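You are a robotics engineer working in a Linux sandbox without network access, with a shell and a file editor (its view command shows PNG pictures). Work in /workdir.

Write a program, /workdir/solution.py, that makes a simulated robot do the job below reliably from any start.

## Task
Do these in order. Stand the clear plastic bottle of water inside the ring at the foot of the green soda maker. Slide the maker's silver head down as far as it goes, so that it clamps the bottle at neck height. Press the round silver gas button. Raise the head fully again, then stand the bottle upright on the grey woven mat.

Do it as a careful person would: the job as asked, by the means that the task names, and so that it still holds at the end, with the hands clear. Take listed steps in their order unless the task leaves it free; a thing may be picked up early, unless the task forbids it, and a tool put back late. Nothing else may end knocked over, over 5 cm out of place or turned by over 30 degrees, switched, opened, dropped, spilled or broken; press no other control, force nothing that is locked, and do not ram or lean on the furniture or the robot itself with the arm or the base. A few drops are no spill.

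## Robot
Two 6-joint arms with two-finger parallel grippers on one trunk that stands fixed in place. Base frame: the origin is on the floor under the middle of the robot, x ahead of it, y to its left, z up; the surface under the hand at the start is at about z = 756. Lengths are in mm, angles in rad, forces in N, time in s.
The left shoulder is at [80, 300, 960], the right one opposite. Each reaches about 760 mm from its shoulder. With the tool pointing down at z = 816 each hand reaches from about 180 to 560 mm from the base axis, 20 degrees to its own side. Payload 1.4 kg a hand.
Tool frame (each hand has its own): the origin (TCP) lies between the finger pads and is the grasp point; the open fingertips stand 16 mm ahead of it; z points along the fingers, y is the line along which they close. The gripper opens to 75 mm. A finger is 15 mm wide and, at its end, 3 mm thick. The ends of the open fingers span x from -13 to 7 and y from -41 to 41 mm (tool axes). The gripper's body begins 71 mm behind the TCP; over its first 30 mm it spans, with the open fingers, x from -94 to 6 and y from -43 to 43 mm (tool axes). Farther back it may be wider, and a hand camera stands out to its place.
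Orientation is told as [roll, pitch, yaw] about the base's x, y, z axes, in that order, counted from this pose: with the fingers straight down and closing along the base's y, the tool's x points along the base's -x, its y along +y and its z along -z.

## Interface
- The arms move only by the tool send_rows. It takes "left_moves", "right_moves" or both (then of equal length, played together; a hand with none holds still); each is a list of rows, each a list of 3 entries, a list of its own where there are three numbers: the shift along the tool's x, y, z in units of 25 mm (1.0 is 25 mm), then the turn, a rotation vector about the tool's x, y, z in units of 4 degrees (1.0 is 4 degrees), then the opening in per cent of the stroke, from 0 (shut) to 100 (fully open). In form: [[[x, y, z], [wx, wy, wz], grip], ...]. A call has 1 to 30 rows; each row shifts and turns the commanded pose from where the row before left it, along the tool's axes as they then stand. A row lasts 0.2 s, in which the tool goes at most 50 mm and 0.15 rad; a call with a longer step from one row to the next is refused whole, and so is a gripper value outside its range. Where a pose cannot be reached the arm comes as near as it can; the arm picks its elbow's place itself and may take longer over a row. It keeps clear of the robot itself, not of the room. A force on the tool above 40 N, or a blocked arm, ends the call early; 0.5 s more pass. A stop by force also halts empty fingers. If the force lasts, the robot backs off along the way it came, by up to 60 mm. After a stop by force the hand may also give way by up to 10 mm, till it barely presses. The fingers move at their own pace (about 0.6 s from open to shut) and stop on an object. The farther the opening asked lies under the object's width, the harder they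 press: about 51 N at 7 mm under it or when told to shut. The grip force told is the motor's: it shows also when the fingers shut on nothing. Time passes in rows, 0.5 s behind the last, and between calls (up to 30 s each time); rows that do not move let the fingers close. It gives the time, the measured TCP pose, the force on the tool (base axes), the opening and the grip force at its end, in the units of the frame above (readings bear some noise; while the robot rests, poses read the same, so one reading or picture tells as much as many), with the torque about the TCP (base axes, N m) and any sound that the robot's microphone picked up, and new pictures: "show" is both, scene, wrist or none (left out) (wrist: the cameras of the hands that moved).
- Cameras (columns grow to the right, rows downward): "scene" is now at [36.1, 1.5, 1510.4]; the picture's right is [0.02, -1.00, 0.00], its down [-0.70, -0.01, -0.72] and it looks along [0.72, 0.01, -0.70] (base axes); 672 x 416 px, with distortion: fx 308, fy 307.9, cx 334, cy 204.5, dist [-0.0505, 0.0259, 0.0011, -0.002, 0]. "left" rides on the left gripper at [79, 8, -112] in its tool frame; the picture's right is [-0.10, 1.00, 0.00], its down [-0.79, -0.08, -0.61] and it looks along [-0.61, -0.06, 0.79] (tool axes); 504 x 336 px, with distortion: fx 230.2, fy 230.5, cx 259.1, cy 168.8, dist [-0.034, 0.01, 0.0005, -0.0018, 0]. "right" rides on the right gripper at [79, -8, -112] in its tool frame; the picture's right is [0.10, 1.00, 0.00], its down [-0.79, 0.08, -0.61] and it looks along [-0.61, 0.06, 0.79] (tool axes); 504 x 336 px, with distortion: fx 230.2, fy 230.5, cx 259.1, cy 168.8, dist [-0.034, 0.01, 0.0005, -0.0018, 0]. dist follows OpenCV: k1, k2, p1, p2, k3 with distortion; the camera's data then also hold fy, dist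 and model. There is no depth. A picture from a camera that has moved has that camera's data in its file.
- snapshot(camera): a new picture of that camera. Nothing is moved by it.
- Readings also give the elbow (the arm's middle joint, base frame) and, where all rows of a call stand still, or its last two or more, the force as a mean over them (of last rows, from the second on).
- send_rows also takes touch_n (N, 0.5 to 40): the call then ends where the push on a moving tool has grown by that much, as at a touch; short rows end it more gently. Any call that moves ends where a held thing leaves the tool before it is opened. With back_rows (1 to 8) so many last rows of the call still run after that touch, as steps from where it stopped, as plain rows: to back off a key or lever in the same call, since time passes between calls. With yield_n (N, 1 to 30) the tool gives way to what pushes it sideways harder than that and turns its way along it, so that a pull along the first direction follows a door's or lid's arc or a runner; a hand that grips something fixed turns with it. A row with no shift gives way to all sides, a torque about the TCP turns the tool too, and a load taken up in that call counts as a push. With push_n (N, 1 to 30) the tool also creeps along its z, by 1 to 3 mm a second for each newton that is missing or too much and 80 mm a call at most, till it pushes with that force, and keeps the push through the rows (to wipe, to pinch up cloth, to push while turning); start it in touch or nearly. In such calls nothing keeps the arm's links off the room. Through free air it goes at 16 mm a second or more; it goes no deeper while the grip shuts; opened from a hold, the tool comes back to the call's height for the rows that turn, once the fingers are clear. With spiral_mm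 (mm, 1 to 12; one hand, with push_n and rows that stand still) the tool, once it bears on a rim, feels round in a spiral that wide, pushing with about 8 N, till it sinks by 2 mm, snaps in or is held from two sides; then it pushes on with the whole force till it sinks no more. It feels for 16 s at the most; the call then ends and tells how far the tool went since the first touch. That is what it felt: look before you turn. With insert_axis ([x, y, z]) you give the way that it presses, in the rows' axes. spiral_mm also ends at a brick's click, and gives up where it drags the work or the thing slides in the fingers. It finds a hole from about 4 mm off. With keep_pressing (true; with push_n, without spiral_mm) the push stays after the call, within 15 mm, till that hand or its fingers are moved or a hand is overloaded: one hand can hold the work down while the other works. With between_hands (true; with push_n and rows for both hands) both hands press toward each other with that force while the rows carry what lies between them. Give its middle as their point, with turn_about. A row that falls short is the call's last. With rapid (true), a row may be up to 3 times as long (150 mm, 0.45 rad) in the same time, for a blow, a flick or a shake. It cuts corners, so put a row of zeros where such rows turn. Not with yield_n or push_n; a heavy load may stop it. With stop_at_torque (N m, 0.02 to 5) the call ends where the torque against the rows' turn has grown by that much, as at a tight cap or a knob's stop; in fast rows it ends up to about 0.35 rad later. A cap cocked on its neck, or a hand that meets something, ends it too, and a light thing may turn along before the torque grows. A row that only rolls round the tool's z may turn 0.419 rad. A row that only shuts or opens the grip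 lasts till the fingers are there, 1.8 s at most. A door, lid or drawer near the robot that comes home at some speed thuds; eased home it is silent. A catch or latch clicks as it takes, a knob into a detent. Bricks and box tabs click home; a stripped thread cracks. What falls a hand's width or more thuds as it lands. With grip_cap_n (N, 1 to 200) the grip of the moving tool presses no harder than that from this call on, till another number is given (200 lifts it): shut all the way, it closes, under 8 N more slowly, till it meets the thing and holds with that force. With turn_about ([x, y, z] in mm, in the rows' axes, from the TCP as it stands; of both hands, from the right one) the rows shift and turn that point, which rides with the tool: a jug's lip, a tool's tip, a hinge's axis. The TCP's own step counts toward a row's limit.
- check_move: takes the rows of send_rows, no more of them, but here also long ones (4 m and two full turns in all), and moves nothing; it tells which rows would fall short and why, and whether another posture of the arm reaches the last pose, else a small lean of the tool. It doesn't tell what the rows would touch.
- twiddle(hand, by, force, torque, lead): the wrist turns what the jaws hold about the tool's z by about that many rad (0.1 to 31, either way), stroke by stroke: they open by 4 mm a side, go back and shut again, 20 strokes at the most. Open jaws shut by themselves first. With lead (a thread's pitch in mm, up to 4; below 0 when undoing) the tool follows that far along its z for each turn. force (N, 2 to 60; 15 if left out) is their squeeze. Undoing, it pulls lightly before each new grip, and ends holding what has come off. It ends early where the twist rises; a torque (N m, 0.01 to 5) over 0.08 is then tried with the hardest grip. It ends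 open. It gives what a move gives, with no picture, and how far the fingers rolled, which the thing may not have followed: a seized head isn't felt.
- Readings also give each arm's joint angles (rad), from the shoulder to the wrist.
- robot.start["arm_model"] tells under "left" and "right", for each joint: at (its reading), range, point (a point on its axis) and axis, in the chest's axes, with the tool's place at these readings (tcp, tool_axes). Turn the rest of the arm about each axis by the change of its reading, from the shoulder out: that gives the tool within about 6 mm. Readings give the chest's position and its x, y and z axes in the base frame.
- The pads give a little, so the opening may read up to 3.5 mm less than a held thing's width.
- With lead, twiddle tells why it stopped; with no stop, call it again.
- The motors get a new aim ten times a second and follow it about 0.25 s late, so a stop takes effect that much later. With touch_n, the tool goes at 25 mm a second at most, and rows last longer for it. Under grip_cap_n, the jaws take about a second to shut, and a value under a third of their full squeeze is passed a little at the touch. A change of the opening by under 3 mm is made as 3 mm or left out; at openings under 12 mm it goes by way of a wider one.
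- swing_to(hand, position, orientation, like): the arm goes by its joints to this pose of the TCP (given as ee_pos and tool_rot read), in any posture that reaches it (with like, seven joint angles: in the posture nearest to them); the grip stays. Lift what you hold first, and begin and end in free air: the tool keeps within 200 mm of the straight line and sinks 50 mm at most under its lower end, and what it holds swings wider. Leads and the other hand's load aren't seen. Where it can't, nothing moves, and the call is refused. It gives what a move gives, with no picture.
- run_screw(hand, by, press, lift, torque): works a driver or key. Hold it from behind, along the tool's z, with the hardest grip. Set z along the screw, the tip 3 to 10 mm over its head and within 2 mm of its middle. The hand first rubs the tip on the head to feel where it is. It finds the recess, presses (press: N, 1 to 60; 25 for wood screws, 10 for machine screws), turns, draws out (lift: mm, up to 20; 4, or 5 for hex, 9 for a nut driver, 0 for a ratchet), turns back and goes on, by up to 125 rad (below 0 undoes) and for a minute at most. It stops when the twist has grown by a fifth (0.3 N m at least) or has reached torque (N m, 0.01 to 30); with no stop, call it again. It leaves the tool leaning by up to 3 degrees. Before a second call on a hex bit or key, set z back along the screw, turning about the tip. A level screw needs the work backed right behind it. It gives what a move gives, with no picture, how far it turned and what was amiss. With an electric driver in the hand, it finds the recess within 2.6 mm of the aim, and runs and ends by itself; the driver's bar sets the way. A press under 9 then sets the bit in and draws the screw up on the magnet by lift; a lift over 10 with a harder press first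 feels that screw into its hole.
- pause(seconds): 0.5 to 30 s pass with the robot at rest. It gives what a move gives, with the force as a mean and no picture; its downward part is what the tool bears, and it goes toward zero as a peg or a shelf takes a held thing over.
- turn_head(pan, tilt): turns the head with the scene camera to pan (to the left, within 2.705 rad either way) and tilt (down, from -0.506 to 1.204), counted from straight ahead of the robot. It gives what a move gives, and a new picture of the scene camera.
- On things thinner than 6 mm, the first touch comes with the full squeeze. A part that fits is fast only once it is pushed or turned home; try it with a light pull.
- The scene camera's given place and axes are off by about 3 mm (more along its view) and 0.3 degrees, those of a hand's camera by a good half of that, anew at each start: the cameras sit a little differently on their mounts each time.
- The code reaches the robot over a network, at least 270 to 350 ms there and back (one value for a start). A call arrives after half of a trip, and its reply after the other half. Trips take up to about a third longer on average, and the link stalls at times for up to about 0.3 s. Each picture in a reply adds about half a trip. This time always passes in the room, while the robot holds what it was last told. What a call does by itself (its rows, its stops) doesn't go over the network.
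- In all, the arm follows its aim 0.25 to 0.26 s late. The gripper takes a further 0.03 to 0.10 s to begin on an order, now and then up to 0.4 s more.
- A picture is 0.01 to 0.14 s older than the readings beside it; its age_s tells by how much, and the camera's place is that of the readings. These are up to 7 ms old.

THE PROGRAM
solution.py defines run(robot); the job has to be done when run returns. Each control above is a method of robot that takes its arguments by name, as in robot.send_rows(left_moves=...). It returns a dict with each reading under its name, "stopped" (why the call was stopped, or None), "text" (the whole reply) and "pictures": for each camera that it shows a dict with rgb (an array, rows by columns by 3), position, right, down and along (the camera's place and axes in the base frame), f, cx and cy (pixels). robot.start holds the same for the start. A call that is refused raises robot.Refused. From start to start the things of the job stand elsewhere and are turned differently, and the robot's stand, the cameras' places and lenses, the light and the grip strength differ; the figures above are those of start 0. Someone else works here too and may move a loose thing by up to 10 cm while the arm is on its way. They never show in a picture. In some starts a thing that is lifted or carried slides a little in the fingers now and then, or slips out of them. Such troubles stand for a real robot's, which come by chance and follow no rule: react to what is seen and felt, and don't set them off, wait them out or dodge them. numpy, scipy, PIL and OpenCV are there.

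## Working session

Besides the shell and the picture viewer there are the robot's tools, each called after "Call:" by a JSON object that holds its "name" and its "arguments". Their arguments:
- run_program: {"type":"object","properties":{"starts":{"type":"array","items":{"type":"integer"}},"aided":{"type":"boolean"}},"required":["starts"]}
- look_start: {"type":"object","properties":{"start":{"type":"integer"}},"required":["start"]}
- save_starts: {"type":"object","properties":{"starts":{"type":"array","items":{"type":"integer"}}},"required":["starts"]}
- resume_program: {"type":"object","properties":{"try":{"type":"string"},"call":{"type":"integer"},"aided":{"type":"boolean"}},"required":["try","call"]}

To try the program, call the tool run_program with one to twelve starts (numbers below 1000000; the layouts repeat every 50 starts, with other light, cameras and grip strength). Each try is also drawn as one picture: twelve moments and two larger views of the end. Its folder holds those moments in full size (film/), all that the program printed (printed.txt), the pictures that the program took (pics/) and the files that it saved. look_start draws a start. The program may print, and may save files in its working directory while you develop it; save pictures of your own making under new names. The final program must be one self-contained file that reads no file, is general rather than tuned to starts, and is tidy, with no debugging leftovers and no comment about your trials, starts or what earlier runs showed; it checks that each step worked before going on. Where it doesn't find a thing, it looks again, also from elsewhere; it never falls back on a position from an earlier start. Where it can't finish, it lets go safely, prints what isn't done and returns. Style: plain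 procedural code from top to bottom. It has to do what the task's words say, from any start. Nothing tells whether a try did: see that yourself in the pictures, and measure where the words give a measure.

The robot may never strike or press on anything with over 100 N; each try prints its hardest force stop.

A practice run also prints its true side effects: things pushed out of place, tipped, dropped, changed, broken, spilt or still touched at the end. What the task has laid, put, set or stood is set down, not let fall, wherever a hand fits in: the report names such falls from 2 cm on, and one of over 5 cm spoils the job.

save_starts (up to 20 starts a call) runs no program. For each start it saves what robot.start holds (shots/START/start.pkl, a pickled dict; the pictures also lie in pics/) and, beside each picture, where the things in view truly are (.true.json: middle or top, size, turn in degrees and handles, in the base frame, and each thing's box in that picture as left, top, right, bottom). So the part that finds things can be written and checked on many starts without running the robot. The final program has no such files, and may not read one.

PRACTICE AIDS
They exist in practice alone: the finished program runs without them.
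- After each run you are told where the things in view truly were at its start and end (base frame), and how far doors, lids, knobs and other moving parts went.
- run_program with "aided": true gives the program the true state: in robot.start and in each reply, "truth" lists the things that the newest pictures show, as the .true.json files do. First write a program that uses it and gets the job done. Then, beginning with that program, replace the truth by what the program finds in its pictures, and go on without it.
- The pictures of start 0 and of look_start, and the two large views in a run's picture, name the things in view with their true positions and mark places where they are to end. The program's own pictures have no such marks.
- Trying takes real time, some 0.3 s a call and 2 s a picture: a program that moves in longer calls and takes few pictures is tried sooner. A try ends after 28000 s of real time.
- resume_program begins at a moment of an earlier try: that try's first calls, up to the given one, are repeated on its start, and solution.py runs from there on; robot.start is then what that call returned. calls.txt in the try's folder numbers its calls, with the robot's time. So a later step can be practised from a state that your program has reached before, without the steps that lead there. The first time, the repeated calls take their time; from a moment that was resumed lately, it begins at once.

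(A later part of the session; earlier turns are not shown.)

```bash
cd /workdir; cat src/d_job.py | head -330
```

```text
# ---------------------------------------------------------------- keeping track of things and hands

def on_maker(maker, x, y, z):
    return maker["seat"] + turn_by(UP * maker["yaw"]) @ [x, y, z]


def in_makers_frame(maker, points):
    return (points - maker["seat"]) @ turn_by(UP * maker["yaw"])


def from_foot(maker, point):
    """The level way from the core of the maker's foot to a point."""
    x, y, _ = in_makers_frame(maker, point)
    middle, length, width, radius = FOOT[:4]
    x, y = np.clip([x, y], [middle - length + radius, radius - width], [middle + length - radius, width - radius])
    return (point - on_maker(maker, x, y, 0)) * [1, 1, 0]


def standing_at(maker, point):
    """The point on the maker's foot or on the table under a point."""
    return np.r_[point[:2], SEAT if np.linalg.norm(from_foot(maker, point)) < FOOT[3] else TABLE]


def look(world, *pan_tilt):
    """The head camera's picture, as the head stands or turned anew, with the camera at its true height."""
    robot = world["robot"]
    reply = robot.turn_head(pan=pan_tilt[0], tilt=pan_tilt[1]) if pan_tilt else robot.snapshot(camera="scene")
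    picture = reply["pictures"]["scene"]
    return dict(picture, position=picture["position"] + UP * world["eye_rise"])


def look_toward(world, point):
    return look(world, float(np.arctan2(point[1], point[0])), 0.95)


def look_for(world, name, find, toward=None):
    """What find returns for a picture. The head looks toward a point first, then all round."""
    found = None if toward is None else find(look_toward(world, toward))
    for pan, tilt in ((0, 0.9), (0.6, 0.9), (-0.6, 0.9), (0.3, 0.7), (-0.3, 0.7), (0.3, 1.1), (-0.3, 1.1)):
        if found is None:
            found = find(look(world, pan, tilt))
    if found is None:
        raise RuntimeError(f"{name} is nowhere in sight")
    return found


def refind_maker(picture, last):
    """The maker at its last place or elsewhere, or None. Its head's drop stands unless the picture clearly differs."""
    field = edge_field(picture)
    maker, score = fit_maker(picture, field, last, 5, (FOOT, COLUMN, BUTTON))
    maker = maker if score > 0.35 else find_maker(picture, last["drop"])
    if maker is None:
        return None
    drop = head_drop(picture, maker)
    if abs(drop - last["drop"]) > 15:
        maker["drop"] = np.clip(drop, 0, HEAD_TRAVEL)
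    maker = fit_maker(picture, field, maker, 2)[0]
    note("maker", None, maker=maker, score=score, drop=drop)  #DBG
    return maker


def refind_bottle(picture, world, faint=True):
    """The standing bottle's foot at its last place or elsewhere, or None. With faint, a weak outline nearby will do."""
    field, maker = edge_field(picture), world["maker"]
    foot, _, score = fit_bottle(picture, field, standing_at(maker, world["bottle"]), 10)
    foot = foot if score > 0.33 else find_bottle(picture)
    if foot is None and faint:
        foot = find_bottle(picture, world["bottle"])
    if foot is not None and standing_at(maker, foot)[2] != foot[2]:
        foot = fit_bottle(picture, field, standing_at(maker, foot), 12)[0]
    note("bottle", None, foot=foot, score=score)  #DBG
    return foot


def track_maker(world):
    last = world["maker"]
    world["maker"] = look_for(world, "the soda maker", lambda picture: refind_maker(picture, last), last["seat"])
    return world["maker"]


def track_bottle(world):
    seat = world["maker"]["seat"]
    world["bottle"] = look_for(world, "the bottle", lambda picture: refind_bottle(picture, world), seat)
    return world["bottle"]


def on_mat(world, foot):
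    """Whether there is weave all round the near side of a bottle that stands here."""
    picture = look_toward(world, foot)
    around = foot + 60 * np.array([[heading(np.arctan2(foot[1], foot[0]) + a) for a in np.linspace(1.6, 4.7, 20)]])
    note("mat", None, foot=foot, woven=values_at(picture, woven(picture), around).mean())  #DBG
    return values_at(picture, woven(picture), around).mean() > 0.9


def hand_picture(arm):
    return arm["robot"].snapshot(camera=arm["hand"])["pictures"][arm["hand"]]


def hand_view(arm, picture):
    """The hand's picture with its camera put where it is held to truly be."""
    axes = {name: arm["turn"] @ picture[name] for name in ("right", "down", "along")}
    return dict(picture, **axes, position=true_pose(arm)[0] + arm["turn"] @ (picture["position"] - read_pose(arm)[0]))


def fit_hand(arm, picture, field, maker, foot, reach, angle, samples, back=0):
    """The arm with the correction under which its picture best shows these things, and the fit's score.
    The search turns the hand about a point that lies back behind the TCP."""
    view, (position, axes) = hand_view(arm, picture), true_pose(arm)
    outlines = [] if maker is None else [maker_outline(view["position"], maker, step=5)]
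    outlines += [] if foot is None else [bottle_outline(view["position"], foot, step=2)]
    lever, spread = back * axes[:, 2], [reach] * 3 + [angle] * 3
    shift, rotation, score = fit_outline(view, field, np.vstack(outlines), position - lever, spread, samples)
    return dict(arm, shift=arm["shift"] + (lever - shift) @ rotation - lever, turn=rotation.T @ arm["turn"]), score


def sight(arm, picture, maker, foot=None):
    """Correct the hand's true place from how its camera sees the maker and the standing bottle.
    A first sighting searches widely. The bottle has the last word on the shift, and a large change
    takes a clear fit. Tells whether it worked."""
    guess, searches = arm, [(2.0, 12, 0.08, 60000, 200), (1.0, 7, 0.03, 15000), (0.8, 2.5, 0.01, 3000)]
    for blur, *search in searches[1:] if arm["sighted"] else searches:
        guess, score = fit_hand(guess, picture, edge_field(picture, blur, 9), maker, foot, *search)
    bottle_score = 0  #DBG
    fits = score > 0.24
    if foot is not None:
        guess, bottle_score = fit_hand(guess, picture, edge_field(picture, 1.3, 5), None, foot, 3, 0, 2000)
        fits = score > 0.19 and bottle_score > 0.21
    arm["sighted"] = fits and np.linalg.norm(guess["shift"] - arm["shift"]) < (75 if score > 0.33 else 28)
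    note("sight", guess, score=score, bscore=bottle_score, maker=maker, foot=foot, ok=arm["sighted"])  #DBG
    if arm["sighted"]:
        arm.update(shift=guess["shift"], turn=guess["turn"])
    return arm["sighted"]


def home_in(arm, position, rotation, within, maker, foot=None):
    """Go to a pose and sight the hand there, again while that changes its place by much."""
    for _ in range(3):
        move(arm, position, rotation, step=20)
        before = arm["shift"]
        if sight(arm, hand_picture(arm), maker, foot) and np.linalg.norm(arm["shift"] - before) < within:
            return
    raise RuntimeError("the hand's camera can't confirm where the hand is")


def crowding(maker, point, azimuth):
    """Zero where a level hand at the point is well clear of the maker's head and column."""
    x, y, _ = in_makers_frame(maker, point - np.outer(np.arange(0, 300, 30), heading(azimuth))).T
    return max(0, 125 - np.hypot(x - np.clip(x, 0, COLUMN[0]), y).min()) / 10


def hiding(point, azimuth):
    """Zero where a level hand at the point leaves what it holds in sight of the head camera."""
    return max(0, 45 - abs(azimuth - np.arctan2(point[1], point[0])) / DEG) / 3


def best_approach(arm, maker, point, dip, back, load=0.0, shove=0.0, roll=0.0,
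                  slant=45, leeway=25, lower=0, avoid=None):
    """The cost, azimuth and dip of the easiest way to a point from a stand-off back behind it.
    The hand comes from its own side of the maker, within leeway degrees of a slant to the maker's axis.
    Its fingers may dip more than asked, or up to lower degrees less. avoid gives a further cost."""
    options = []
    for off in np.arange(-leeway, leeway + 1, 5):
        azimuth = maker["yaw"] + arm["side"] * (slant + off) * DEG
        for extra in sorted(range(-lower, 21, 2), key=abs):
            rotation, dipped = (aim(azimuth, dip + more * DEG, roll * arm["side"]) for more in (extra, extra + 10))
            stand_off = point - back * heading(azimuth)
            reach = min(strain(arm, stand_off, rotation), strain(arm, stand_off, dipped) + 1)
            reach += strain(arm, point, rotation, load, shove)
            cost = abs(off) / 25 + abs(extra) / 5 + reach + (avoid(point, azimuth) if avoid else 0)
            options.append((cost, azimuth, dip + extra * DEG))
            if cost - reach > min(options)[0] or reach < 0.01:
                break
    return min(options)


def face_maker(arms, arm, maker):
    """Give a hand its first sighting, well clear of the maker's head."""
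    if not arm["sighted"]:
        point = on_maker(maker, 0, 0, HEAD[5] + 15 - maker["drop"])
        _, azimuth, dip = best_approach(arm, maker, point, 10 * DEG, 130)
        position, rotation = point - 130 * heading(azimuth), aim(azimuth, dip)
        travel(arms, arm, position, rotation)
        home_in(arm, position, rotation, 20, maker)


def best_arm(arms, maker, plan):
    """The arm whose plan, a cost first, is cheapest, and the rest of that plan. One at work is preferred.
    The choice stands once that hand has been sighted, as its error counts in the cost."""
    while True:
        (cost, *rest), arm = min(((plan(arm), arm) for arm in arms), key=lambda it: it[0][0] + 2 * it[1]["parked"])
        note("plan", arm, cost=cost, rest=[np.round(r / DEG) if np.ndim(r) == 0 else r.round() for r in rest])  #DBG
        if cost > 35:
            raise RuntimeError("out of both arms' reach")
        if arm["sighted"]:
            return arm, *rest
        face_maker(arms, arm, maker)


# ---------------------------------------------------------------- handling the bottle

def holds_bottle(arm):
    return arm["hold"] is not None and 36 < arm["reply"][arm["hand"] + "_width"] < 50


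def held_bottle(arm):
    """The held bottle's foot and axis, from the hand's place and how it sits in the fingers."""
    position, rotation = true_pose(arm)
    return position + rotation @ arm["hold"]["foot"], rotation @ aim(0, arm["hold"]["dip"])[2]


def holding_pose(arm, foot, azimuth, under_head=False):
    """The hand's pose that puts the held bottle's foot at a point. Under the maker's head
    the neck leans back toward the hand, so that the fingers stay clear."""
    lean = max(0, LEAN + arm["hold"]["dip"] / 2) * under_head
    rotation = aim(azimuth, arm["hold"]["dip"] - lean)
    return foot + UP * BOTTLE[0][1] * np.sin(lean) - rotation @ arm["hold"]["foot"], rotation


def bear(arm, foot, azimuth, under_head=False, step=10, within=3):
    """Bring the held bottle's foot to a point. A lift that friction holds back is cut short, and is tried harder.
    If that fails too, this arm's further plans keep to easier postures."""
    for extra in (0, 0.6, 1.2):
        with contextlib.suppress(RuntimeError):
            move(arm, *holding_pose(arm, foot, azimuth, under_head), BOTTLE_WEIGHT + extra, step)
            return settle(arm, within + 5 * extra)
        if not holds_bottle(arm):
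            raise RuntimeError("the bottle has left the fingers")
        swing(arm, arm["want"])
    arm["tether"] -= 5
    raise RuntimeError("the arm is blocked")


def plan_taking(arm, maker, foot):
    needs = dict(back=110) if foot[2] == SEAT else dict(back=70, avoid=functools.partial(crowding, maker))
    return best_approach(arm, maker, foot + UP * NECK, -4 * DEG, load=BOTTLE_WEIGHT, leeway=45, **needs)


def plan_entering(arm, maker, dip=0.0):
    neck = maker["seat"] + UP * (NECK + HOVER)
    return best_approach(arm, maker, neck, dip / 2 - LEAN, 110, BOTTLE_WEIGHT, leeway=35, avoid=hiding)[:2]


def take_bottle(arms, arm, world):
    """Close the fingers on the neck of the standing bottle and lift it a little. Returns the hand's azimuth."""
    maker, foot = world["maker"], world["bottle"]
    in_maker = foot[2] == SEAT
    _, azimuth, dip = plan_taking(arm, maker, foot)
    rotation = aim(azimuth, dip)
    neck = foot + UP * NECK - GRIP_AHEAD * heading(azimuth)
    stand_off, close_up = (neck - back * heading(azimuth) for back in (110 if in_maker else 70, 22))
    travel(arms, arm, stand_off, rotation)
    set_grip(arm, 100)
    for position, within, seen in ((stand_off, 14, None if in_maker else foot), (close_up, 8, foot)):
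        now = refind_bottle(look(world), world, faint=False)
        if now is not None and np.linalg.norm(now - foot) > 10:
            raise RuntimeError("the bottle has been moved")
        home_in(arm, position, rotation, within, maker, seen)
    move(arm, neck, rotation, step=8)
    settle(arm, 2.5)
    position, rotation = true_pose(arm)
    arm["hold"] = dict(foot=(foot - position) @ rotation * [1, 0, 1], dip=-np.arcsin(rotation[2, 2]))
    set_grip(arm, 0)
    note("taken", arm, shot=True)  #DBG
    if not holds_bottle(arm):
        raise RuntimeError("the fingers missed the bottle's neck")
    bear(arm, foot + UP * HOVER, azimuth, in_maker, 5)
    check_hold(arm, hand_picture(arm))
    return azimuth


def check_hold(arm, picture):
    """See in the hand's picture that the bottle is still in the fingers, and note how far it has slid."""
    view, (foot, axis) = hand_view(arm, picture), held_bottle(arm)
    field, outline = edge_field(picture, 0.8, 9), bottle_outline(view["position"], foot, axis, step=3)
    shift, _, score = fit_outline(view, field, outline, foot + NECK * axis, [2, 2, 5, 0.03, 0.03, 0])
    note("hold", arm, slid=shift, turned=turn_between(np.eye(3), _) / DEG, score=score, shot=True)  #DBG
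    if not holds_bottle(arm):
        raise RuntimeError("the bottle has left the fingers")
    if score > 0.2 and shift[2] < -4:
        arm["hold"]["foot"] = arm["hold"]["foot"] + shift[2] * axis @ true_pose(arm)[1]


def route(maker, start, start_azimuth, goal, azimuth):
    """The bottle's foot and the hand's azimuth along a way low over the table, round the front of the maker's foot."""
    ends = -in_makers_frame(maker, [start, goal]) @ [1, 1j, 0]
    first, last = np.c_[abs(ends), np.angle(ends), [start_azimuth, azimuth]]
    length = np.hypot(*(last - first)[:2] * [1, abs(ends).mean()])
    count = int(max(length / 14, abs(azimuth - start_azimuth) / 0.06)) + 2
    way = []
    for distance, bearing, azimuth in np.linspace(first, last, count + 1)[1:]:
        foot = np.r_[(maker["seat"] - distance * heading(maker["yaw"] + bearing))[:2], TABLE + HOVER]
        away = from_foot(maker, foot)
        way.append((foot + away * max(0, FOOT_BERTH / (np.linalg.norm(away) + 1e-6) - 1), azimuth))
    return way


def gates(maker, foot, azimuth):
    """Where a route to or from this place may end, each with a cost.
    The ring's gates lie beside the maker's foot, the best one right behind the hand."""
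    if foot[2] != SEAT:
        return [(0, foot)]
    return [(abs(off) / 40, foot - 140 * heading(azimuth + off * DEG)) for off in sorted(range(-80, 81, 20), key=abs)
            if np.cos(azimuth + off * DEG - maker["yaw"]) > np.cos(117 * DEG)]


def plan_route(arm, maker, start, start_azimuth, goal, azimuth):
    """The cost of the easiest route between two places, and its first and last gate."""
    best = np.inf, start, goal
    pairs = itertools.product(gates(maker, start, start_azimuth), gates(maker, goal, azimuth))
    for (leaving, first), (entering, last) in pairs:
        if leaving + entering < best[0]:
            way = route(maker, first, start_azimuth, last, azimuth)
            worst = max(strain(arm, foot + UP * NECK, aim(facing, 6 * DEG), BOTTLE_WEIGHT) for foot, facing in way)
            best = min(best, (leaving + entering + worst / 2, first, last), key=lambda option: option[0])
    return best


def plan_carrying(arm, maker, foot, cost, azimuth, goal):
    """The cost of taking the bottle and carrying it to a goal, given the cost and azimuth there."""
    taking, start_azimuth, _ = plan_taking(arm, maker, foot)
    return [taking + cost + plan_route(arm, maker, foot, start_azimuth, goal, azimuth)[0]]


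def carry(arm, maker, goal, azimuth):
    position, rotation = wanted_pose(arm)
    way = route(maker, position + rotation @ arm["hold"]["foot"], azimuth_of(rotation), goal, azimuth)
    follow(arm, [holding_pose(arm, *point) for point in way], trim=np.zeros(6))
```

```bash
cd /workdir; sed -n 330,660p src/d_job.py; cat src/z_dbg.py build.py
```

```text
def lift_out(arm, maker, gate, azimuth):
    """Take the held bottle off the maker's foot and down to the table's level at a gate."""
    bear(arm, maker["seat"] + (gate - maker["seat"]) / 3 + UP * HOVER, azimuth, True)
    bear(arm, gate + UP * HOVER, azimuth, within=10)
    bear(arm, np.r_[gate[:2], TABLE + HOVER], azimuth, within=10)


def touch_down(arm, spot, azimuth, under_head=False):
    """Lower the held bottle onto a spot and hand its weight over. The robot may stop the arm at the touch."""
    pose = holding_pose(arm, spot, azimuth, under_head)
    with contextlib.suppress(RuntimeError):
        move(arm, *pose, step=5)
    if not holds_bottle(arm):
        raise RuntimeError("the bottle has left the fingers")
    move(arm, *pose, load=0.0)


def let_go(arm, distance):
    """Slacken the arm, open the fingers and draw back. Opening can shift the robot's command, so it is set anew."""
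    resting = joints_for(arm, *read_pose(arm))
    play((arm, [resting] * 2))
    start_from(arm, resting)
    set_grip(arm, 100)
    arm["hold"] = None
    back_off(arm, distance)
    swing(arm, arm["want"])


def ring_error(arm, world, z=None):
    """Where the head camera sees the held bottle's foot: from the ring's middle, and from where it was held to be."""
    picture, (foot, axis) = look(world), held_bottle(arm)
    field = edge_field(picture)
    maker, score = fit_maker(picture, field, world["maker"], 3)
    seen, _, bottle_score = fit_bottle(picture, field, np.r_[foot[:2], z or foot[2]], 8, 0.02, axis, 195)
    note("ring", arm, maker=maker, score=score, seen=seen, axis=_, held=(foot, axis), bscore=bottle_score)  #DBG
    if score < 0.25 or bottle_score < 0.25:
        raise RuntimeError("the bottle or the ring is not where it should be")
    world["maker"] = maker
    return (seen - maker["seat"]) * [1, 1, 0], (seen - foot) * [1, 1, 0]


def hover_over(arm, world, offset, azimuth, within):
    """Bring the bottle's foot over a point near the ring's middle, by what the head camera sees."""
    under_head = np.linalg.norm(offset) < 70
    for _ in range(4):
        bear(arm, world["maker"]["seat"] + offset + UP * HOVER, azimuth, under_head, within=min(within, 3))
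        error, surprise = ring_error(arm, world)
        arm["hold"]["foot"] = arm["hold"]["foot"] + surprise @ true_pose(arm)[1]
        if np.linalg.norm(error - offset) < within:
            return


def recover(arm, world):
    """After trouble: set down the bottle if it is still held, and draw the hand back and up."""
    if arm["parked"] or "maker" not in world:
        return
    maker, rotation = world["maker"], wanted_pose(arm)[1]
    azimuth = azimuth_of(rotation)
    if arm["hold"] is not None:
        world["bottle"] = held_bottle(arm)[0]
        if holds_bottle(arm) and np.linalg.norm(from_foot(maker, world["bottle"])) < FOOT_BERTH - 15:
            with contextlib.suppress(RuntimeError):
                bear(arm, np.r_[world["bottle"][:2], SEAT + HOVER], azimuth, True, 5)
                lift_out(arm, maker, plan_route(arm, maker, maker["seat"], azimuth, maker["seat"], azimuth)[1], azimuth)
        if holds_bottle(arm):
            world["bottle"] = standing_at(maker, held_bottle(arm)[0])
            with contextlib.suppress(RuntimeError):
                touch_down(arm, world["bottle"], azimuth, world["bottle"][2] == SEAT)
        let_go(arm, 40)
    back_off(arm, 80 if crowding(maker, wanted_pose(arm)[0], azimuth) else 0)
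    withdraw(arm)
    if not arm["sighted"]:
        arm.update(shift=np.zeros(3), turn=np.eye(3))
    arm["sighted"] = False


# ---------------------------------------------------------------- the job's steps

def survey(arms, world):
    """Find the maker and the bottle. How large the maker looks tells the head camera's true height."""
    for arm in arms:
        park(arm)
    maker = look_for(world, "the soda maker", lambda picture: find_maker(picture, 0))
    picture = look_toward(world, maker["seat"])
    outline = maker_outline(picture["position"], maker)
    shift = fit_outline(picture, edge_field(picture), outline, maker["seat"], [7, 4, 5, 0, 0, 0.03], 10000)[0]
    note("eye", None, shift=shift)  #DBG
    world["eye_rise"] -= shift[2]
    world["maker"] = dict(maker, seat=maker["seat"] + shift * [1, 1, 0])
    world["bottle"] = look_for(world, "the bottle", find_bottle, maker["seat"])


def stands_in_ring(world):
    maker, picture = track_maker(world), look(world)
    foot, axis, score = fit_bottle(picture, edge_field(picture), maker["seat"], 6, 0.04)
    note("seated", None, foot=foot, axis=axis, score=score, maker=maker)  #DBG
    world["bottle"] = foot
    return score > 0.25 and np.linalg.norm(foot - maker["seat"]) < 10 and axis[2] > np.cos(2.2 * DEG)


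def bottle_into_ring(arms, world):
    """Carry the bottle by its neck to a gate, lift it over the ring, and stand it in the middle."""
    maker, foot = track_maker(world), track_bottle(world)
    if np.linalg.norm(foot - maker["seat"]) < 10 and stands_in_ring(world):
        return
    arm, = best_arm(arms, maker, lambda arm: plan_carrying(arm, maker, foot, *plan_entering(arm, maker), maker["seat"]))
    azimuth = take_bottle(arms, arm, world)

    if world["bottle"][2] != SEAT:
        maker = track_maker(world)
        taken, azimuth = azimuth, plan_entering(arm, maker, arm["hold"]["dip"])[1]
        gate = plan_route(arm, maker, foot, taken, maker["seat"], azimuth)[2]
        note("gate", arm, gate=gate, azimuth=azimuth / DEG)  #DBG
        carry(arm, maker, gate, azimuth)
        bear(arm, gate + UP * HOVER, azimuth, within=10)
        check_hold(arm, hand_picture(arm))
        hover_over(arm, world, gate - maker["seat"], azimuth, 10)
    offset = np.zeros(3)
    for _ in range(3):
        hover_over(arm, world, offset, azimuth, 2)
        touch_down(arm, world["maker"]["seat"] + offset, azimuth, True)
        error = ring_error(arm, world, SEAT)[0]
        if np.linalg.norm(error) < 4.5:
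            break
        offset = np.clip(offset - 0.6 * error, -6, 6)
        hanging = held_bottle(arm)[0][2] - SEAT - 5
        if hanging > 3:
            arm["hold"]["foot"] = arm["hold"]["foot"] - UP * hanging @ true_pose(arm)[1]
    let_go(arm, 110)
    if not stands_in_ring(world):
        raise RuntimeError("the bottle doesn't stand within the ring")
    sight(arm, hand_picture(arm), world["maker"])


def lower_head(arms, world):
    """Push the head's top down with shut fingertips, as far as it goes."""
    maker = track_maker(world)
    if maker["drop"] == HEAD_TRAVEL:
        return
    top = on_maker(maker, 10, 0, HEAD[5] - maker["drop"] + TIP_BELOW_TCP)
    plan = functools.partial(best_approach, maker=maker, point=top, dip=12 * DEG, back=60, shove=-23, slant=60)
    arm, azimuth, dip = best_arm(arms, maker, plan)
    above = np.r_[top[:2], SEAT + HEAD[5] + 40]
    travel(arms, arm, above, aim(azimuth, dip))
    set_grip(arm, 0)
    arm["clicked"] = False
    move(arm, top, aim(azimuth, dip), step=10)
    if push(arm, -1, HEAD_TRAVEL - maker["drop"], 12):
        world["maker"] = dict(maker, drop=HEAD_TRAVEL)
    move(arm, above, aim(azimuth, dip))
    back_off(arm, 110)
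    if track_maker(world)["drop"] < HEAD_TRAVEL:
        raise RuntimeError("the head is not all the way down")


def plan_press(arm, maker):
    above = on_maker(maker, BUTTON[0] - 15, 0, BUTTON[5] + TIP_BELOW_TCP + BUTTON_BERTH)
    return best_approach(arm, maker, above, 12 * DEG, 90, leeway=45, lower=10)


def press_button(arms, world):
    """Press the button with shut fingertips, and listen for its click."""
    maker = track_maker(world)
    arm, azimuth, dip = best_arm(arms, maker, lambda arm: plan_press(arm, maker))
    rotation = aim(azimuth, dip)
    button = on_maker(maker, BUTTON[0], 0, BUTTON[5] + TIP_BELOW_TCP) - 16 * heading(azimuth)
    above = button + UP * BUTTON_BERTH
    stand_off = above - 90 * heading(azimuth)
    travel(arms, arm, stand_off, rotation)
    set_grip(arm, 0)
    move(arm, stand_off, rotation)
    move(arm, above, rotation, step=15)
    settle(arm, 3)
    arm["clicked"] = False
    with contextlib.suppress(RuntimeError):
        move(arm, button, step=6)
        move(arm, button, load=-6)
    note("pressed", arm, clicked=arm["clicked"], stop=arm["reply"]["stopped"])  #DBG
    push(arm, -1, 25, 15)
    move(arm, above, rotation, load=0.0, step=12)
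    back_off(arm, 200 if np.cos(azimuth - maker["yaw"]) < 0.9 else 120)
    if not arm["clicked"]:
        raise RuntimeError("the gas button didn't click")


def steady_maker(arms, arm, maker):
    """Lay shut fingertips on the maker's foot, behind the ring or else before it. Tells whether they reach there."""
    for x, slant in ((49, 55), (-41, 35)):
        tip = on_maker(maker, x, -41 * arm["side"], 3)
        cost, azimuth, dip = best_approach(arm, maker, tip, 35 * DEG, 70, shove=-18, roll=np.pi / 2,
                                           slant=slant, leeway=15, lower=10)
        note("plan", arm, cost=cost, rest=[azimuth / DEG, dip / DEG])  #DBG
        if cost < 8:
            break
    else:
        return False
    rotation, looking = (aim(azimuth, angle, arm["side"] * np.pi / 2) for angle in (dip, 18 * DEG))
    position = tip - 16 * rotation[:, 2]
    lookout = np.r_[(position - 125 * heading(azimuth))[:2], SEAT + NECK], looking
    face_maker(arms, arm, maker)
    travel(arms, arm, *lookout)
    set_grip(arm, 0)
    home_in(arm, *lookout, 14, maker)
    move(arm, position + UP * 40 - 80 * heading(azimuth), rotation)
    move(arm, position + UP * 20, rotation, step=12)
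    settle(arm, 3)
    move(arm, position, rotation, step=6)
    return True


def plan_fork(arm, maker):
    point = on_maker(maker, 33, -26 * arm["side"], (HEAD[4] + HEAD[5]) / 2 - maker["drop"])
    return *best_approach(arm, maker, point, -5 * DEG, 110, shove=30, roll=np.pi / 2, slant=55, leeway=10), point


def raise_head(arms, world):
    """One hand's open jaws, one above the other, fork the head's side next to the bottle's neck.
    The other hand holds the maker down, which would tip otherwise."""
    maker = track_maker(world)
    if maker["drop"] == 0:
        return
    arm, azimuth, dip, fork = best_arm(arms, maker, lambda arm: plan_fork(arm, maker))
    rotation = aim(azimuth, dip, arm["side"] * np.pi / 2)
    helpers = [other for other in arms if other is not arm and steady_maker(arms, other, maker)]
    travel([arm] if helpers else arms, arm, fork - 110 * heading(azimuth), rotation)
    set_grip(arm, 100)
    home_in(arm, fork - 110 * heading(azimuth), rotation, 14, maker)
    home_in(arm, fork - 65 * heading(azimuth), rotation, 8, maker)
    move(arm, fork, rotation, step=10)
    settle(arm, 3)
    note("forked", arm, shot=True)  #DBG
    arm["clicked"] = False
    move(arm, fork + UP * 15, step=6)
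    if push(arm, 1, maker["drop"], 18, helpers):
        world["maker"] = dict(maker, drop=0)
    risen = maker["drop"] if arm["clicked"] else min(true_pose(arm)[0][2] - 15 - fork[2], maker["drop"])
    move(arm, fork + UP * (risen + 3), rotation)
    back_off(arm, 120)
    for helper in helpers:
        move(helper, wanted_pose(helper)[0] + UP * 55, step=12)
        back_off(helper, 110)
        withdraw(helper)
    if track_maker(world)["drop"] > 0:
        raise RuntimeError("the head is not all the way up")


def plan_setting(arm, maker, mat):
    """The cost, azimuth and place of the best spot for this arm: near the mat's middle, and clear of the trunk."""
    spots, depths = mat
    best = np.inf, 0.0, spots[0]
    for spot, depth in zip(spots[::37], depths[::37]):
        neck = spot + UP * (NECK + HOVER)
        radial = np.arctan2(*(spot - arm["shoulder"])[1::-1])
        off_middle = max(0, 120 - depth) / 12 + np.linalg.norm(spot - spots.mean(0)) / 40
        if spot[0] > 245 and off_middle < best[0]:
            for azimuth in radial + arm["side"] * np.array([0, 15, 30]) * DEG:
                cost = off_middle + crowding(maker, neck, azimuth)
                cost += strain(arm, neck, aim(azimuth, -4 * DEG), BOTTLE_WEIGHT)
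                if cost < best[0]:
                    best = cost, azimuth, spot
    return best


def bottle_onto_mat(arms, world):
    """Carry the bottle by its neck out of the ring and low over the table, and stand it on the mat."""
    for arm in arms:
        park(arm)
    mat = look_for(world, "the mat", find_mat)
    mat = look_for(world, "the mat", find_mat, mat[0].mean(0))
    maker, foot = track_maker(world), track_bottle(world)
    if foot[2] == TABLE and on_mat(world, foot):
        return
    arm, = best_arm(arms, maker, lambda arm: plan_carrying(arm, maker, foot, *plan_setting(arm, maker, mat)))
    _, azimuth, spot = plan_setting(arm, maker, mat)
    taken = take_bottle(arms, arm, world)
    if foot[2] == SEAT:
        lift_out(arm, maker, plan_route(arm, maker, foot, taken, spot, azimuth)[1], taken)
    check_hold(arm, hand_picture(arm))
    note("spot", arm, spot=spot, azimuth=azimuth / DEG)  #DBG
    carry(arm, maker, spot, azimuth)
    check_hold(arm, hand_picture(arm))
    bear(arm, spot + UP * (HOVER - 3), azimuth)
    touch_down(arm, spot, azimuth)
    note("down", arm, shot=True)  #DBG
    let_go(arm, 70)
    world["bottle"] = spot
    withdraw(arm)
    if not on_mat(world, track_bottle(world)):
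        raise RuntimeError("the bottle doesn't stand on the mat")


def run(robot):
    arms = [new_arm(robot, "right", 1), new_arm(robot, "left", -1)]
    world = dict(robot=robot, eye_rise=0.0)
    steps = [(survey, "find the soda maker and the bottle"),
             (bottle_into_ring, "stand the bottle in the ring"),
             (lower_head, "slide the head down"),
             (press_button, "press the gas button"),
             (raise_head, "raise the head"),
             (bottle_onto_mat, "stand the bottle on the mat")]
    for number, (step, name) in enumerate(steps):
        for _ in range(5):
            try:
                note("step", None, name=name)  #DBG
                step(arms, world)
                break
            except (RuntimeError, robot.Refused) as trouble:
                print(f"Trouble, trying to {name}: {trouble}")
                note("trouble", None, text=str(trouble))  #DBG
                for arm in arms + arms:
                    try:
                        recover(arm, world)
                    except (RuntimeError, robot.Refused) as trouble:
                        print(f"Trouble, drawing the {arm['hand']} hand back: {trouble}")
        else:
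            print("Not done:", "; ".join(name for _, name in steps[number:]))
            return
    print("Done: the water is fizzed and the bottle stands on the mat.")


import pickle, copy, time, traceback
LOG = []
CALL = [0]
ROBOT = []


def note(tag, arm, shot=False, **more):
    if shot:
        ROBOT[0].snapshot(camera="scene")
    state = arm and {k: copy.deepcopy(v) for k, v in arm.items() if k not in ("robot", "reply")}
    LOG.append(("note", CALL[0], tag, state, copy.deepcopy(more)))


class Spy:
    def __init__(self, robot):
        self.r, self.start, self.Refused = robot, robot.start, robot.Refused
        self.keep("start", {}, robot.start)

    def keep(self, name, args, reply):
        slim = dict(reply, pictures={k: {a: b for a, b in v.items() if a != "rgb"} for k, v in (reply.get("pictures") or {}).items()})
        LOG.append(("call", CALL[0], name, args, slim))

    def __getattr__(self, name):
        def call(**args):
            CALL[0] += 1
            t0, c0 = time.time(), time.process_time()
            reply = getattr(self.r, name)(**args)
            self.keep(name, args, dict(reply, wall=(t0, time.time(), c0)))
            return reply
        return call


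real_run = run


def run(robot):
    ROBOT.append(Spy(robot))
    try:
        real_run(ROBOT[0])
    finally:
        pickle.dump(LOG, open("log.pkl", "wb"))
import sys,re
src=''.join(open(f'/workdir/src/{n}.py').read() for n in ('a_head','b_see','c_arm','d_job'))
src=re.sub(r'(?m)^ *print\(.*#DBG\n','',src)
if 'final' in sys.argv: out=re.sub(r'(?m)^.*#DBG\n','',src)
else: out=src+open('/workdir/src/z_dbg.py').read()
if 'noshot' in sys.argv: out=out.replace('    if shot:\n','    if False:\n')
if 'ring' in sys.argv: out=out.replace('in enumerate(steps):','in enumerate(steps[:2]):')
open('/workdir/solution.py','w').write(out)
open('/workdir/dev/sol.py','w').write(re.sub(r'(?m)^.*#DBG\n','',src))
print(len(out.split('\n')),'lines')
```

```bash
cd /workdir; python build.py final; md5sum solution.py; cat dev/rl.py; ls dev | tr '\n' ' '
```

```text
1239 lines
a07e21b087cd860003ce47b8c87eebc1  solution.py
import pickle,sys,glob,json,cv2,numpy as np
import sol
from sol import DEG,UP
np.set_printoptions(precision=1,suppress=True,linewidth=220)
def folder(run,s=None): return sorted(glob.glob(f'/workdir/runs/{int(run):03d}_start{"*" if s is None else s}'),key=lambda f:int(f.split('start')[1]))
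def load(f): return pickle.load(open(f+'/log.pkl','rb'))
def pictures(f,L,cam):
    """call number -> picture with rgb"""
    fs=sorted(glob.glob(f'{f}/pics/*_{cam}.png')); cs=[e for e in L if e[0]=='call' and cam in e[4]['pictures']]
    return {e[1]:(e[4]['pictures'][cam],p) for e,p in zip(cs,fs)}
def pic(P,k):
    k=max(i for i in P if i<=k); c,p=P[k]; return dict(c,rgb=cv2.imread(p)[...,::-1].copy())
def walk(L):
    T={}; r={}
    for e in L:
        if e[0]=='call':
            if 'left_ee_pos' in e[4] or 'right_ee_pos' in e[4]: r={**r,**e[4]}
            if e[4]['pictures']:
                for t in e[4].get('truth') or []: T[t['name']]=t
        yield e,r,T
def fmt(v):
    if isinstance(v,dict) and 'seat' in v: return f"{v['seat'][:2]}/{v['yaw']/DEG:.1f}/{v['drop']:.0f}"
    if isinstance(v,tuple): return '('+' '.join(fmt(x) for x in v)+')'
    if isinstance(v,np.ndarray): return str(v) if abs(np.linalg.norm(v)-1)>1e-3 else 'ax'+str(v[:2]/DEG)
    if isinstance(v,(float,np.floating)): return f'{v:.2f}'
    return str(v)[:90]
def show(f,tags=None,lo=0,hi=9999):
    for e,r,T in walk(load(f)):
        if e[0]!='note' or not lo<=e[1]<=hi or (tags and e[2] not in tags) or (not tags and e[2]=='play'): continue
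        _,k,tag,a,more=e; o=[k,f"{r['time_s']:.0f}s",tag]
        if a:
            a=dict(a,reply=r); p,R=sol.read_pose(a); wp,wR=sol.pose_at(a,a['want']); h=a['hand']
            o+=[h[0].upper(),(p+a['shift']).round()]
            if tag=='play': o+=['dp',p-wp,'dR',sol.turn_between(wR,R)/DEG,f"ld{a['load']:.1f}",'F',r[h+'_ft_force'],'w',r[h+'_width'],(r['stopped'] or '')[:40]]
            if tag=='sight': o+=['sh',a['shift'].round(),'tn',sol.turn_between(np.eye(3),a['turn'])/DEG]
        o+=[f'{n}={fmt(v)}' for n,v in more.items() if not(tag=='sight' and n in('maker','foot'))]
        b=T.get('soda bottle'); s=T.get('soda maker bottle seat')
        if tag in('ring','seated','taken','hold','bottle','mat') and b and s: o+=['|TRUE b-s',np.array(b['centre'])[:2]-s['top'][:2],'tilt',b['tilt'],'z',b['foot_top_z'][0]]
        if tag=='maker' and s: o+=['|TRUE',s['top'],s['yaw']+90,T.get('soda maker head',{}).get('now')]
        print(*o)
if __name__=='__main__':
    a=sys.argv; show(folder(a[1],a[2])[0],a[3].split(',') if len(a)>3 and a[3]!='-' else None,*map(int,a[4:]))
b1.py b2.py b3.py cases_hand.pkl cases_mat.pkl cases_scene.pkl d1.py e1.py e2.py ed.py errs.py exp.py fit1.pkl g1.py g2.py g3.py g4.py geo.py gt12.pkl headonly.py kin.py mock.py mont.py p1.py replay.py rl.py s1.py s2.py s3.py s4.py sol.py t1.py t2.py t3.py t4.py t5.py t6.py t7.py t8.py tab.py txt.py v2.py v3.py v4.py v5.py v6.py vh.py vis.py vs.py wall.py x1.py x2.py x3.py x4.py x5.py x6.py x7.py xlib.py y1.py y2.py y3.py y4.py y5.py y6.py z1.py z10.py z11.py z12.py z13.py z14.py z15.py z16.py z2.py z20.py z21.py z22.py z23.py z24.py z25.py z26.py z27.py z28.py z29.py z3.py z30.py z31.py z32.py z33.py z34.py z35.py z36.py z37.py z38.py z39.py z4.py z40.py z41.py z5.py z50.py z51.py z52.py z53.py z54.py z55.py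 z6.py z7.py z8.py z9.py 
```

```bash
cd /workdir; python dev/rl.py 36 370862 - | cut -c1-260; python dev/rl.py 36 401118 - | cut -c1-260
```

```text
0 0s step name=find the soda maker and the bottle
8 15s eye shift=[ 5.7 -1.6 -5.1]
9 17s step name=stand the bottle in the ring
10 20s maker maker=[565.4 -70.2]/0.5/0 score=0.55 drop=-0.49 |TRUE [562.0, -70.0, 777.0] 0.0 0.8
11 22s bottle foot=[ 491.2 -217.8  756.5] score=0.57 |TRUE b-s [ -74. -147.] tilt 0 z 757.0
11 22s plan R [ 329. -576. 1302.] cost=1.00 rest=[]
14 28s sight R [ 473. -167. 1116.] sh [-0. -5. -6.] tn [ 0.5  3.2 -0.4] score=0.45 bscore=0 ok=True
14 28s plan R [ 473. -167. 1116.] cost=1.52 rest=[]
17 34s bottle foot=[ 490.7 -217.7  756.5] score=0.59 |TRUE b-s [ -74. -147.] tilt 0 z 757.0
19 38s sight R [ 439. -273.  957.] sh [ -1.  -8. -14.] tn [ 1.7  1.9 -0.2] score=0.36 bscore=0.39 ok=True
20 38s bottle foot=[ 490.5 -217.4  756.5] score=0.58 |TRUE b-s [ -74. -147.] tilt 0 z 757.0
22 41s sight R [ 475. -236.  970.] sh [ -1.  -8. -13.] tn [ 1.3  2.2 -0.6] score=0.32 bscore=0.40 ok=True
24 46s taken R [ 490. -220.  970.] |TRUE b-s [ -74. -147.] tilt 0 z 757.0
26 49s hold R [ 490. -219.  984.] slid=[-3.8 -2.5 -0.9] turned=[-1.  1.  0.] score=0.26 |TRUE b-s [ -74. -147.] tilt 1 z 769.0
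27 51s maker maker=[565.4 -70.3]/0.5/0 score=0.56 drop=-0.47 |TRUE [562.0, -70.0, 777.0] 0.0 0.8
27 51s gate R [ 490. -219.  984.] gate=[ 507.4 -197.7  776.5] azimuth=65.51
30 57s hold R [ 506. -201. 1001.] slid=[-0.1 -2.7  1.1] turned=[-0.6  2.7  0. ] score=0.25 |TRUE b-s [ -57. -129.] tilt 2 z 788.0
33 62s ring R [ 507. -201. 1005.] maker=[565.6 -70.3]/0.5/0 score=0.52 seen=[ 508.3 -198.9  790.4] axis=ax[-0.4  0.1] held=([ 509.5 -198.1  790.4] ax[-0.4  0.1]) bscore=0.62 |TRUE b-s [ -56. -129.] tilt 1 z 792.0
38 72s ring R [ 557.  -86. 1004.] maker=[565.5 -68.5]/-0.1/0 score=0.45 seen=[558.1 -72.8 789.8] axis=ax[-1.9 -2.2] held=([561.2 -69.6 789.8] ax[-1.1 -3.8]) bscore=0.58 |TRUE b-s [ -4. -13.] tilt 3 z 786.0
43 80s ring R [ 563.  -83. 1005.] maker=[564.4 -60.4]/-2.2/0 score=0.39 seen=[563.7 -67.4 790.8] axis=ax[-1.1 -3.1] held=([564.8 -69.5 790.8] ax[-1.4 -3.8]) bscore=0.59 |TRUE b-s [  2. -17.] tilt 3 z 786.0
48 89s ring R [ 563.  -77. 1006.] maker=[563.3 -52.4]/-5.5/0 score=0.40 seen=[564.9 -63.  792.1] axis=ax[-1.6 -2.8] held=([565.3 -61.6 792.1] ax[-1.8 -3.9]) bscore=0.57 |TRUE b-s [  5. -18.] tilt 4 z 787.0
50 92s ring R [ 562.  -67. 1006.] maker=[563.5 -45.1]/-8.1/0 score=0.38 seen=[562.9 -54.2 792.1] axis=ax[-0.7 -3.3] held=([562.4 -53.1 792.1] ax[-1.4 -3.9]) bscore=0.60 |TRUE b-s [  3. -18.] tilt 3 z 787.0
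53 97s ring R [561. -57. 996.] maker=[563.4 -41.3]/-9.5/0 score=0.42 seen=[575.9 -45.9 776.5] axis=ax[-2.4 -3.2] held=([568.5 -42.7 784.2] ax[-3.1 -4.2]) bscore=0.51 |TRUE b-s [  8. -11.] tilt 3 z 779.0
58 106s ring R [554. -52. 999.] maker=[562.9 -39.5]/-10.1/0 score=0.43 seen=[550.4 -44.6 784.8] axis=ax[-0.1 -2.1] held=([551.4 -40.8 784.8] ax[-0.3 -3.5]) bscore=0.54 |TRUE b-s [ -5. -10.] tilt 3 z 780.0
63 115s ring R [ 554.  -45. 1005.] maker=[563.1 -31. ]/-12.5/0 score=0.38 seen=[551.4 -35.7 790.6] axis=ax[-0.3 -2.5] held=([552.6 -36.6 790.6] ax[-1.  -3.8]) bscore=0.53 |TRUE b-s [ -5. -11.] tilt 2 z 785.0
66 119s ring R [ 555.  -38. 1009.] maker=[564.1 -20. ]/-16.1/0 score=0.34 seen=[554.8 -26.  794.8] axis=ax[-1.4 -3.2] held=([554.1 -28.  794.8] ax[-1.4 -3.9]) bscore=0.59 |TRUE b-s [ -5. -14.] tilt 2 z 789.0
71 127s ring R [ 559.  -29. 1013.] maker=[564.3  -8.9]/-19.8/0 score=0.32 seen=[563.1 -17.3 798.7] axis=ax[-3.4 -3.4] held=([562.5 -15.8 798.7] ax[-2.5 -4.3]) bscore=0.61 |TRUE b-s [  0. -17.] tilt 3 z 793.0
74 133s ring R [558. -17. 993.] maker=[565.1  -6.1]/-21.2/0 score=0.38 seen=[567.5  -7.2 776.5] axis=ax[-2.7 -3. ] held=([560.6  -5.4 781.1] ax[-2.1 -4.2]) bscore=0.55 |TRUE b-s [ 0. -8.] tilt 3 z 776.0
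79 142s maker maker=[564.7  -5.8]/-21.4/0 score=0.43 drop=-0.07 |TRUE [562.0, -6.0, 777.0] -22.0 0.3
80 142s seated foot=[565.4  -5.3 776.5] axis=ax[ 0.4 -0.6] score=0.51 maker=[564.7  -5.8]/-21.4/0 |TRUE b-s [ 2. -1.] tilt 0 z 777.0
81 142s sight R [ 514. -116.  988.] sh [  1.  -7. -14.] tn [ 0.6  2.8 -0.1] score=0.39 bscore=0 ok=True
0 0s step name=find the soda maker and the bottle
8 16s eye shift=[-2.6  0.1  2.7]
9 18s step name=stand the bottle in the ring
10 20s maker maker=[564.9 -67.1]/0.5/0 score=0.59 drop=0.57 |TRUE [562.0, -70.0, 777.0] 0.0 0.8
11 22s bottle foot=[ 493.2 -300.5  756.5] score=0.56 |TRUE b-s [ -71. -232.] tilt 0 z 757.0
11 22s plan R [ 327. -576. 1303.] cost=1.45 rest=[]
14 29s sight R [ 463. -159. 1131.] sh [-10.   2.   6.] tn [ 3.4  1.6 -2.8] score=0.41 bscore=0 ok=True
14 29s plan R [ 463. -159. 1131.] cost=1.40 rest=[]
17 36s bottle foot=[ 493.3 -300.5  756.5] score=0.57 |TRUE b-s [ -71. -232.] tilt 0 z 757.0
19 39s sight R [ 438. -345.  962.] sh [-4.  1.  3.] tn [ 2.9  0.7 -1. ] score=0.36 bscore=0.34 ok=True
20 39s bottle foot=[ 493.2 -300.5  756.5] score=0.57 |TRUE b-s [ -71. -232.] tilt 0 z 757.0
22 43s sight R [ 469. -318.  961.] sh [-8. -2. -1.] tn [ 3.5  0.6 -1.3] score=0.38 bscore=0.42 ok=True
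24 48s taken R [ 491. -303.  966.] |TRUE b-s [ -71. -232.] tilt 0 z 757.0
27 53s hold R [ 489. -302.  982.] slid=[1.1 0.6 2.2] turned=[0.1 0.6 0. ] score=0.39 |TRUE b-s [ -73. -230.] tilt 1 z 771.0
28 55s maker maker=[564.9 -67. ]/0.5/0 score=0.60 drop=0.44 |TRUE [562.0, -70.0, 777.0] 0.0 0.8
28 55s gate R [ 489. -302.  982.] gate=[ 496.  -188.9  776.5] azimuth=60.54
31 62s hold R [ 494. -192. 1000.] slid=[2.2 3.  4.1] turned=[-0.3  0.7  0. ] score=0.34 |TRUE b-s [ -70. -122.] tilt 2 z 787.0
33 65s ring R [ 493. -192. 1001.] maker=[564.9 -67.2]/0.5/0 score=0.55 seen=[ 489.8 -189.3  788.4] axis=ax[1.4 0.7] held=([ 493.9 -188.4  788.4] ax[0.4 0.1]) bscore=0.64 |TRUE b-s [ -70. -122.] tilt 2 z 788.0
38 76s ring R [ 559.  -79. 1003.] maker=[564.4 -62.4]/-1.0/0 score=0.48 seen=[558.6 -61.5 790.6] axis=ax[-1.1 -2.2] held=([562.3 -66.  790.6] ax[-1.6 -2.9]) bscore=0.60 |TRUE b-s [-5. -6.] tilt 2 z 789.0
43 84s ring R [ 563.  -80. 1002.] maker=[566.3 -60.3]/-1.9/0 score=0.48 seen=[560.9 -61.3 790. ] axis=ax[-0.6 -2.1] held=([562.3 -62.7 790. ] ax[-1.3 -2.8]) bscore=0.59 |TRUE b-s [-2. -7.] tilt 2 z 788.0
46 89s ring R [ 567.  -80. 1003.] maker=[568.8 -59.4]/-2.3/0 score=0.47 seen=[563.  -61.1 791. ] axis=ax[-0.7 -1.6] held=([563.4 -60.6 791. ] ax[-1.1 -2.9]) bscore=0.61 |TRUE b-s [ 1. -7.] tilt 3 z 789.0
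49 93s ring R [ 572.  -78. 1006.] maker=[575.1 -57.9]/-2.8/0 score=0.42 seen=[570.2 -58.8 793.1] axis=ax[-1.  -2.2] held=([570.4 -59.5 793.1] ax[-1.8 -2.9]) bscore=0.60 |TRUE b-s [ 7. -7.] tilt 2 z 792.0
52 99s ring R [579. -79. 993.] maker=[564.8 -52.8]/-4.3/0 score=0.41 seen=[586.1 -59.9 776.5] axis=ax[-1.6 -2.2] held=([579.1 -58.3 783.3] ax[-2.2 -3.2]) bscore=0.61 |TRUE b-s [ 18. -14.] tilt 3 z 782.0
57 108s ring R [559. -68. 999.] maker=[563.8 -51.7]/-5.0/0 score=0.48 seen=[555.7 -53.5 786.9] axis=ax[-0.1 -1.6] held=([554.5 -49.2 786.9] ax[-0.8 -2.7]) bscore=0.57 |TRUE b-s [-5. -6.] tilt 2 z 785.0
62 117s ring R [ 557.  -63. 1000.] maker=[563.  -47.9]/-6.2/0 score=0.47 seen=[551.4 -48.5 787.4] axis=ax[ 0.1 -1.6] held=([552.7 -49.1 787.4] ax[-0.6 -2.7]) bscore=0.56 |TRUE b-s [-7. -5.] tilt 2 z 785.0
67 125s ring R [ 557.  -59. 1003.] maker=[563.3 -42.5]/-8.2/0 score=0.46 seen=[552.1 -43.2 790.9] axis=ax[-1.1 -1.6] held=([552.3 -44.1 790.9] ax[-0.9 -2.7]) bscore=0.56 |TRUE b-s [-7. -5.] tilt 2 z 788.0
71 132s ring R [ 558.  -55. 1004.] maker=[564.7 -37.3]/-9.9/0 score=0.45 seen=[553.6 -35.7 792. ] axis=ax[-1.  -2.7] held=([554.2 -38.1 792. ] ax[-1.1 -3. ]) bscore=0.56 |TRUE b-s [-6. -4.] tilt 2 z 790.0
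74 137s ring R [559. -50. 989.] maker=[562.8 -34.1]/-10.8/0 score=0.45 seen=[560.3 -30.  776.5] axis=ax[-2.6 -3.6] held=([555.  -29.8 778.7] ax[-1.2 -3.2]) bscore=0.52 |TRUE b-s [-3. -3.] tilt 3 z 776.0
79 146s ring R [ 560.  -52. 1000.] maker=[562.7 -33.6]/-11.0/0 score=0.47 seen=[553.9 -37.3 787.3] axis=ax[-0.6 -1.6] held=([553.5 -34.  787.3] ax[-0.6 -2.7]) bscore=0.55 |TRUE b-s [-4. -7.] tilt 2 z 785.0
84 155s ring R [ 559.  -48. 1000.] maker=[562.1 -31.3]/-11.7/0 score=0.46 seen=[553.5 -34.3 788. ] axis=ax[-0.8 -1.6] held=([553.  -33.1 788. ] ax[-0.6 -2.8]) bscore=0.54 |TRUE b-s [-5. -7.] tilt 2 z 785.0
89 163s ring R [ 558.  -44. 1001.] maker=[562.1 -27.6]/-12.8/0 score=0.44 seen=[554.  -29.4 788.8] axis=ax[-1.6 -2.2] held=([553.4 -30.3 788.8] ax[-0.9 -2.7]) bscore=0.58 |TRUE b-s [-5. -7.] tilt 2 z 786.0
94 172s ring R [ 557.  -41. 1002.] maker=[561.8 -24.5]/-13.8/0 score=0.44 seen=[551.1 -26.2 789.9] axis=ax[-1.5 -2. ] held=([552.1 -25.7 789.9] ax[-0.7 -2.8]) bscore=0.61 |TRUE b-s [-6. -6.] tilt 2 z 787.0
97 177s ring R [557. -36. 988.] maker=[561.8 -22.2]/-14.7/0 score=0.45 seen=[555.4 -21.5 776.5] axis=ax[-1.7 -1.8] held=([552.7 -21.4 778.1] ax[-1. -3.]) bscore=0.57 |TRUE b-s [-4. -4.] tilt 2 z 776.0
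102 186s maker maker=[561.2 -21.8]/-14.7/0 score=0.50 drop=1.21 |TRUE [559.0, -26.0, 777.0] -15.0 0.2
103 186s seated foot=[554.  -20.2 776.5] axis=ax[ 1.3 -0.4] score=0.57 maker=[561.2 -21.8]/-14.7/0 |TRUE b-s [-4.  1.] tilt 0 z 777.0
104 186s sight R [ 503. -126.  985.] sh [-8.  3. -3.] tn [ 3.   1.5 -0.7] score=0.38 bscore=0 ok=True
```

```bash
cd /workdir; ls runs/036_start370862 runs/036_start370862/pics runs/036_start370862/film; cat runs/036_start370862/calls.txt | cut -c1-150 | head -70; cat runs/036_start370862/printed.txt
```

```text
runs/036_start370862:
calls.txt
film
film.png
log.pkl
pics
printed.txt
solution.py

runs/036_start370862/film:
00_0s.png
01_13s.png
02_22s.png
03_35s.png
04_49s.png
05_69s.png
06_81s.png
07_97s.png
08_107s.png
09_119s.png
10_141s.png
11_145s.png

runs/036_start370862/pics:
000_left.json
000_left.png
000_right.json
000_right.png
000_scene.json
000_scene.png
009_scene.json
009_scene.png
010_scene.json
010_scene.png
011_scene.json
011_scene.png
012_scene.json
012_scene.png
013_scene.json
013_scene.png
017_right.json
017_right.png
021_scene.json
021_scene.png
023_right.json
023_right.png
024_scene.json
024_scene.png
026_right.json
026_right.png
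031_right.json
031_right.png
033_scene.json
033_scene.png
037_right.json
037_right.png
040_scene.json
040_scene.png
046_scene.json
046_scene.png
052_scene.json
052_scene.png
058_scene.json
058_scene.png
060_scene.json
060_scene.png
064_scene.json
064_scene.png
070_scene.json
070_scene.png
076_scene.json
076_scene.png
079_scene.json
079_scene.png
085_scene.json
085_scene.png
088_scene.json
088_scene.png
094_scene.json
094_scene.png
095_scene.json
095_scene.png
096_right.json
096_right.png
1 1.7 s send_rows
2 4.0 s send_rows
3 5.5 s swing_to
4 7.5 s send_rows
5 9.7 s send_rows
6 11.3 s swing_to
7 12.7 s turn_head
8 15.3 s turn_head
9 17.3 s turn_head
10 19.9 s turn_head
11 22.2 s turn_head
12 27.1 s send_rows
13 28.3 s send_rows
14 28.7 s snapshot
15 32.4 s send_rows
16 34.3 s send_rows
17 34.6 s snapshot
18 37.6 s send_rows
19 37.9 s snapshot
20 39.3 s snapshot
21 41.3 s send_rows
22 41.6 s snapshot
23 44.4 s send_rows
24 46.2 s send_rows
25 49.1 s send_rows
26 49.4 s snapshot
27 51.1 s turn_head
28 55.0 s send_rows
29 57.3 s send_rows
30 57.7 s snapshot
31 59.8 s send_rows
32 61.6 s send_rows
33 62.0 s snapshot
34 66.8 s send_rows
35 68.7 s send_rows
36 70.5 s send_rows
37 72.4 s send_rows
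38 72.7 s snapshot
39 75.0 s send_rows
40 76.8 s send_rows
41 78.7 s send_rows
42 80.5 s send_rows
43 80.9 s snapshot
44 83.2 s send_rows
45 85.1 s send_rows
46 87.0 s send_rows
47 88.9 s send_rows
48 89.2 s snapshot
49 91.6 s send_rows
50 91.9 s snapshot
51 94.8 s send_rows
52 97.1 s send_rows
53 97.5 s snapshot
54 100.8 s send_rows
55 102.7 s send_rows
56 104.5 s send_rows
57 106.4 s send_rows
58 106.8 s snapshot
59 109.1 s send_rows
60 111.0 s send_rows
61 112.8 s send_rows
62 114.7 s send_rows
63 115.0 s snapshot
64 117.3 s send_rows
65 119.2 s send_rows
66 119.5 s snapshot
67 121.7 s send_rows
68 123.6 s send_rows
69 125.5 s send_rows
70 127.3 s send_rows
Done: the water is fizzed and the bottle stands on the mat.
```

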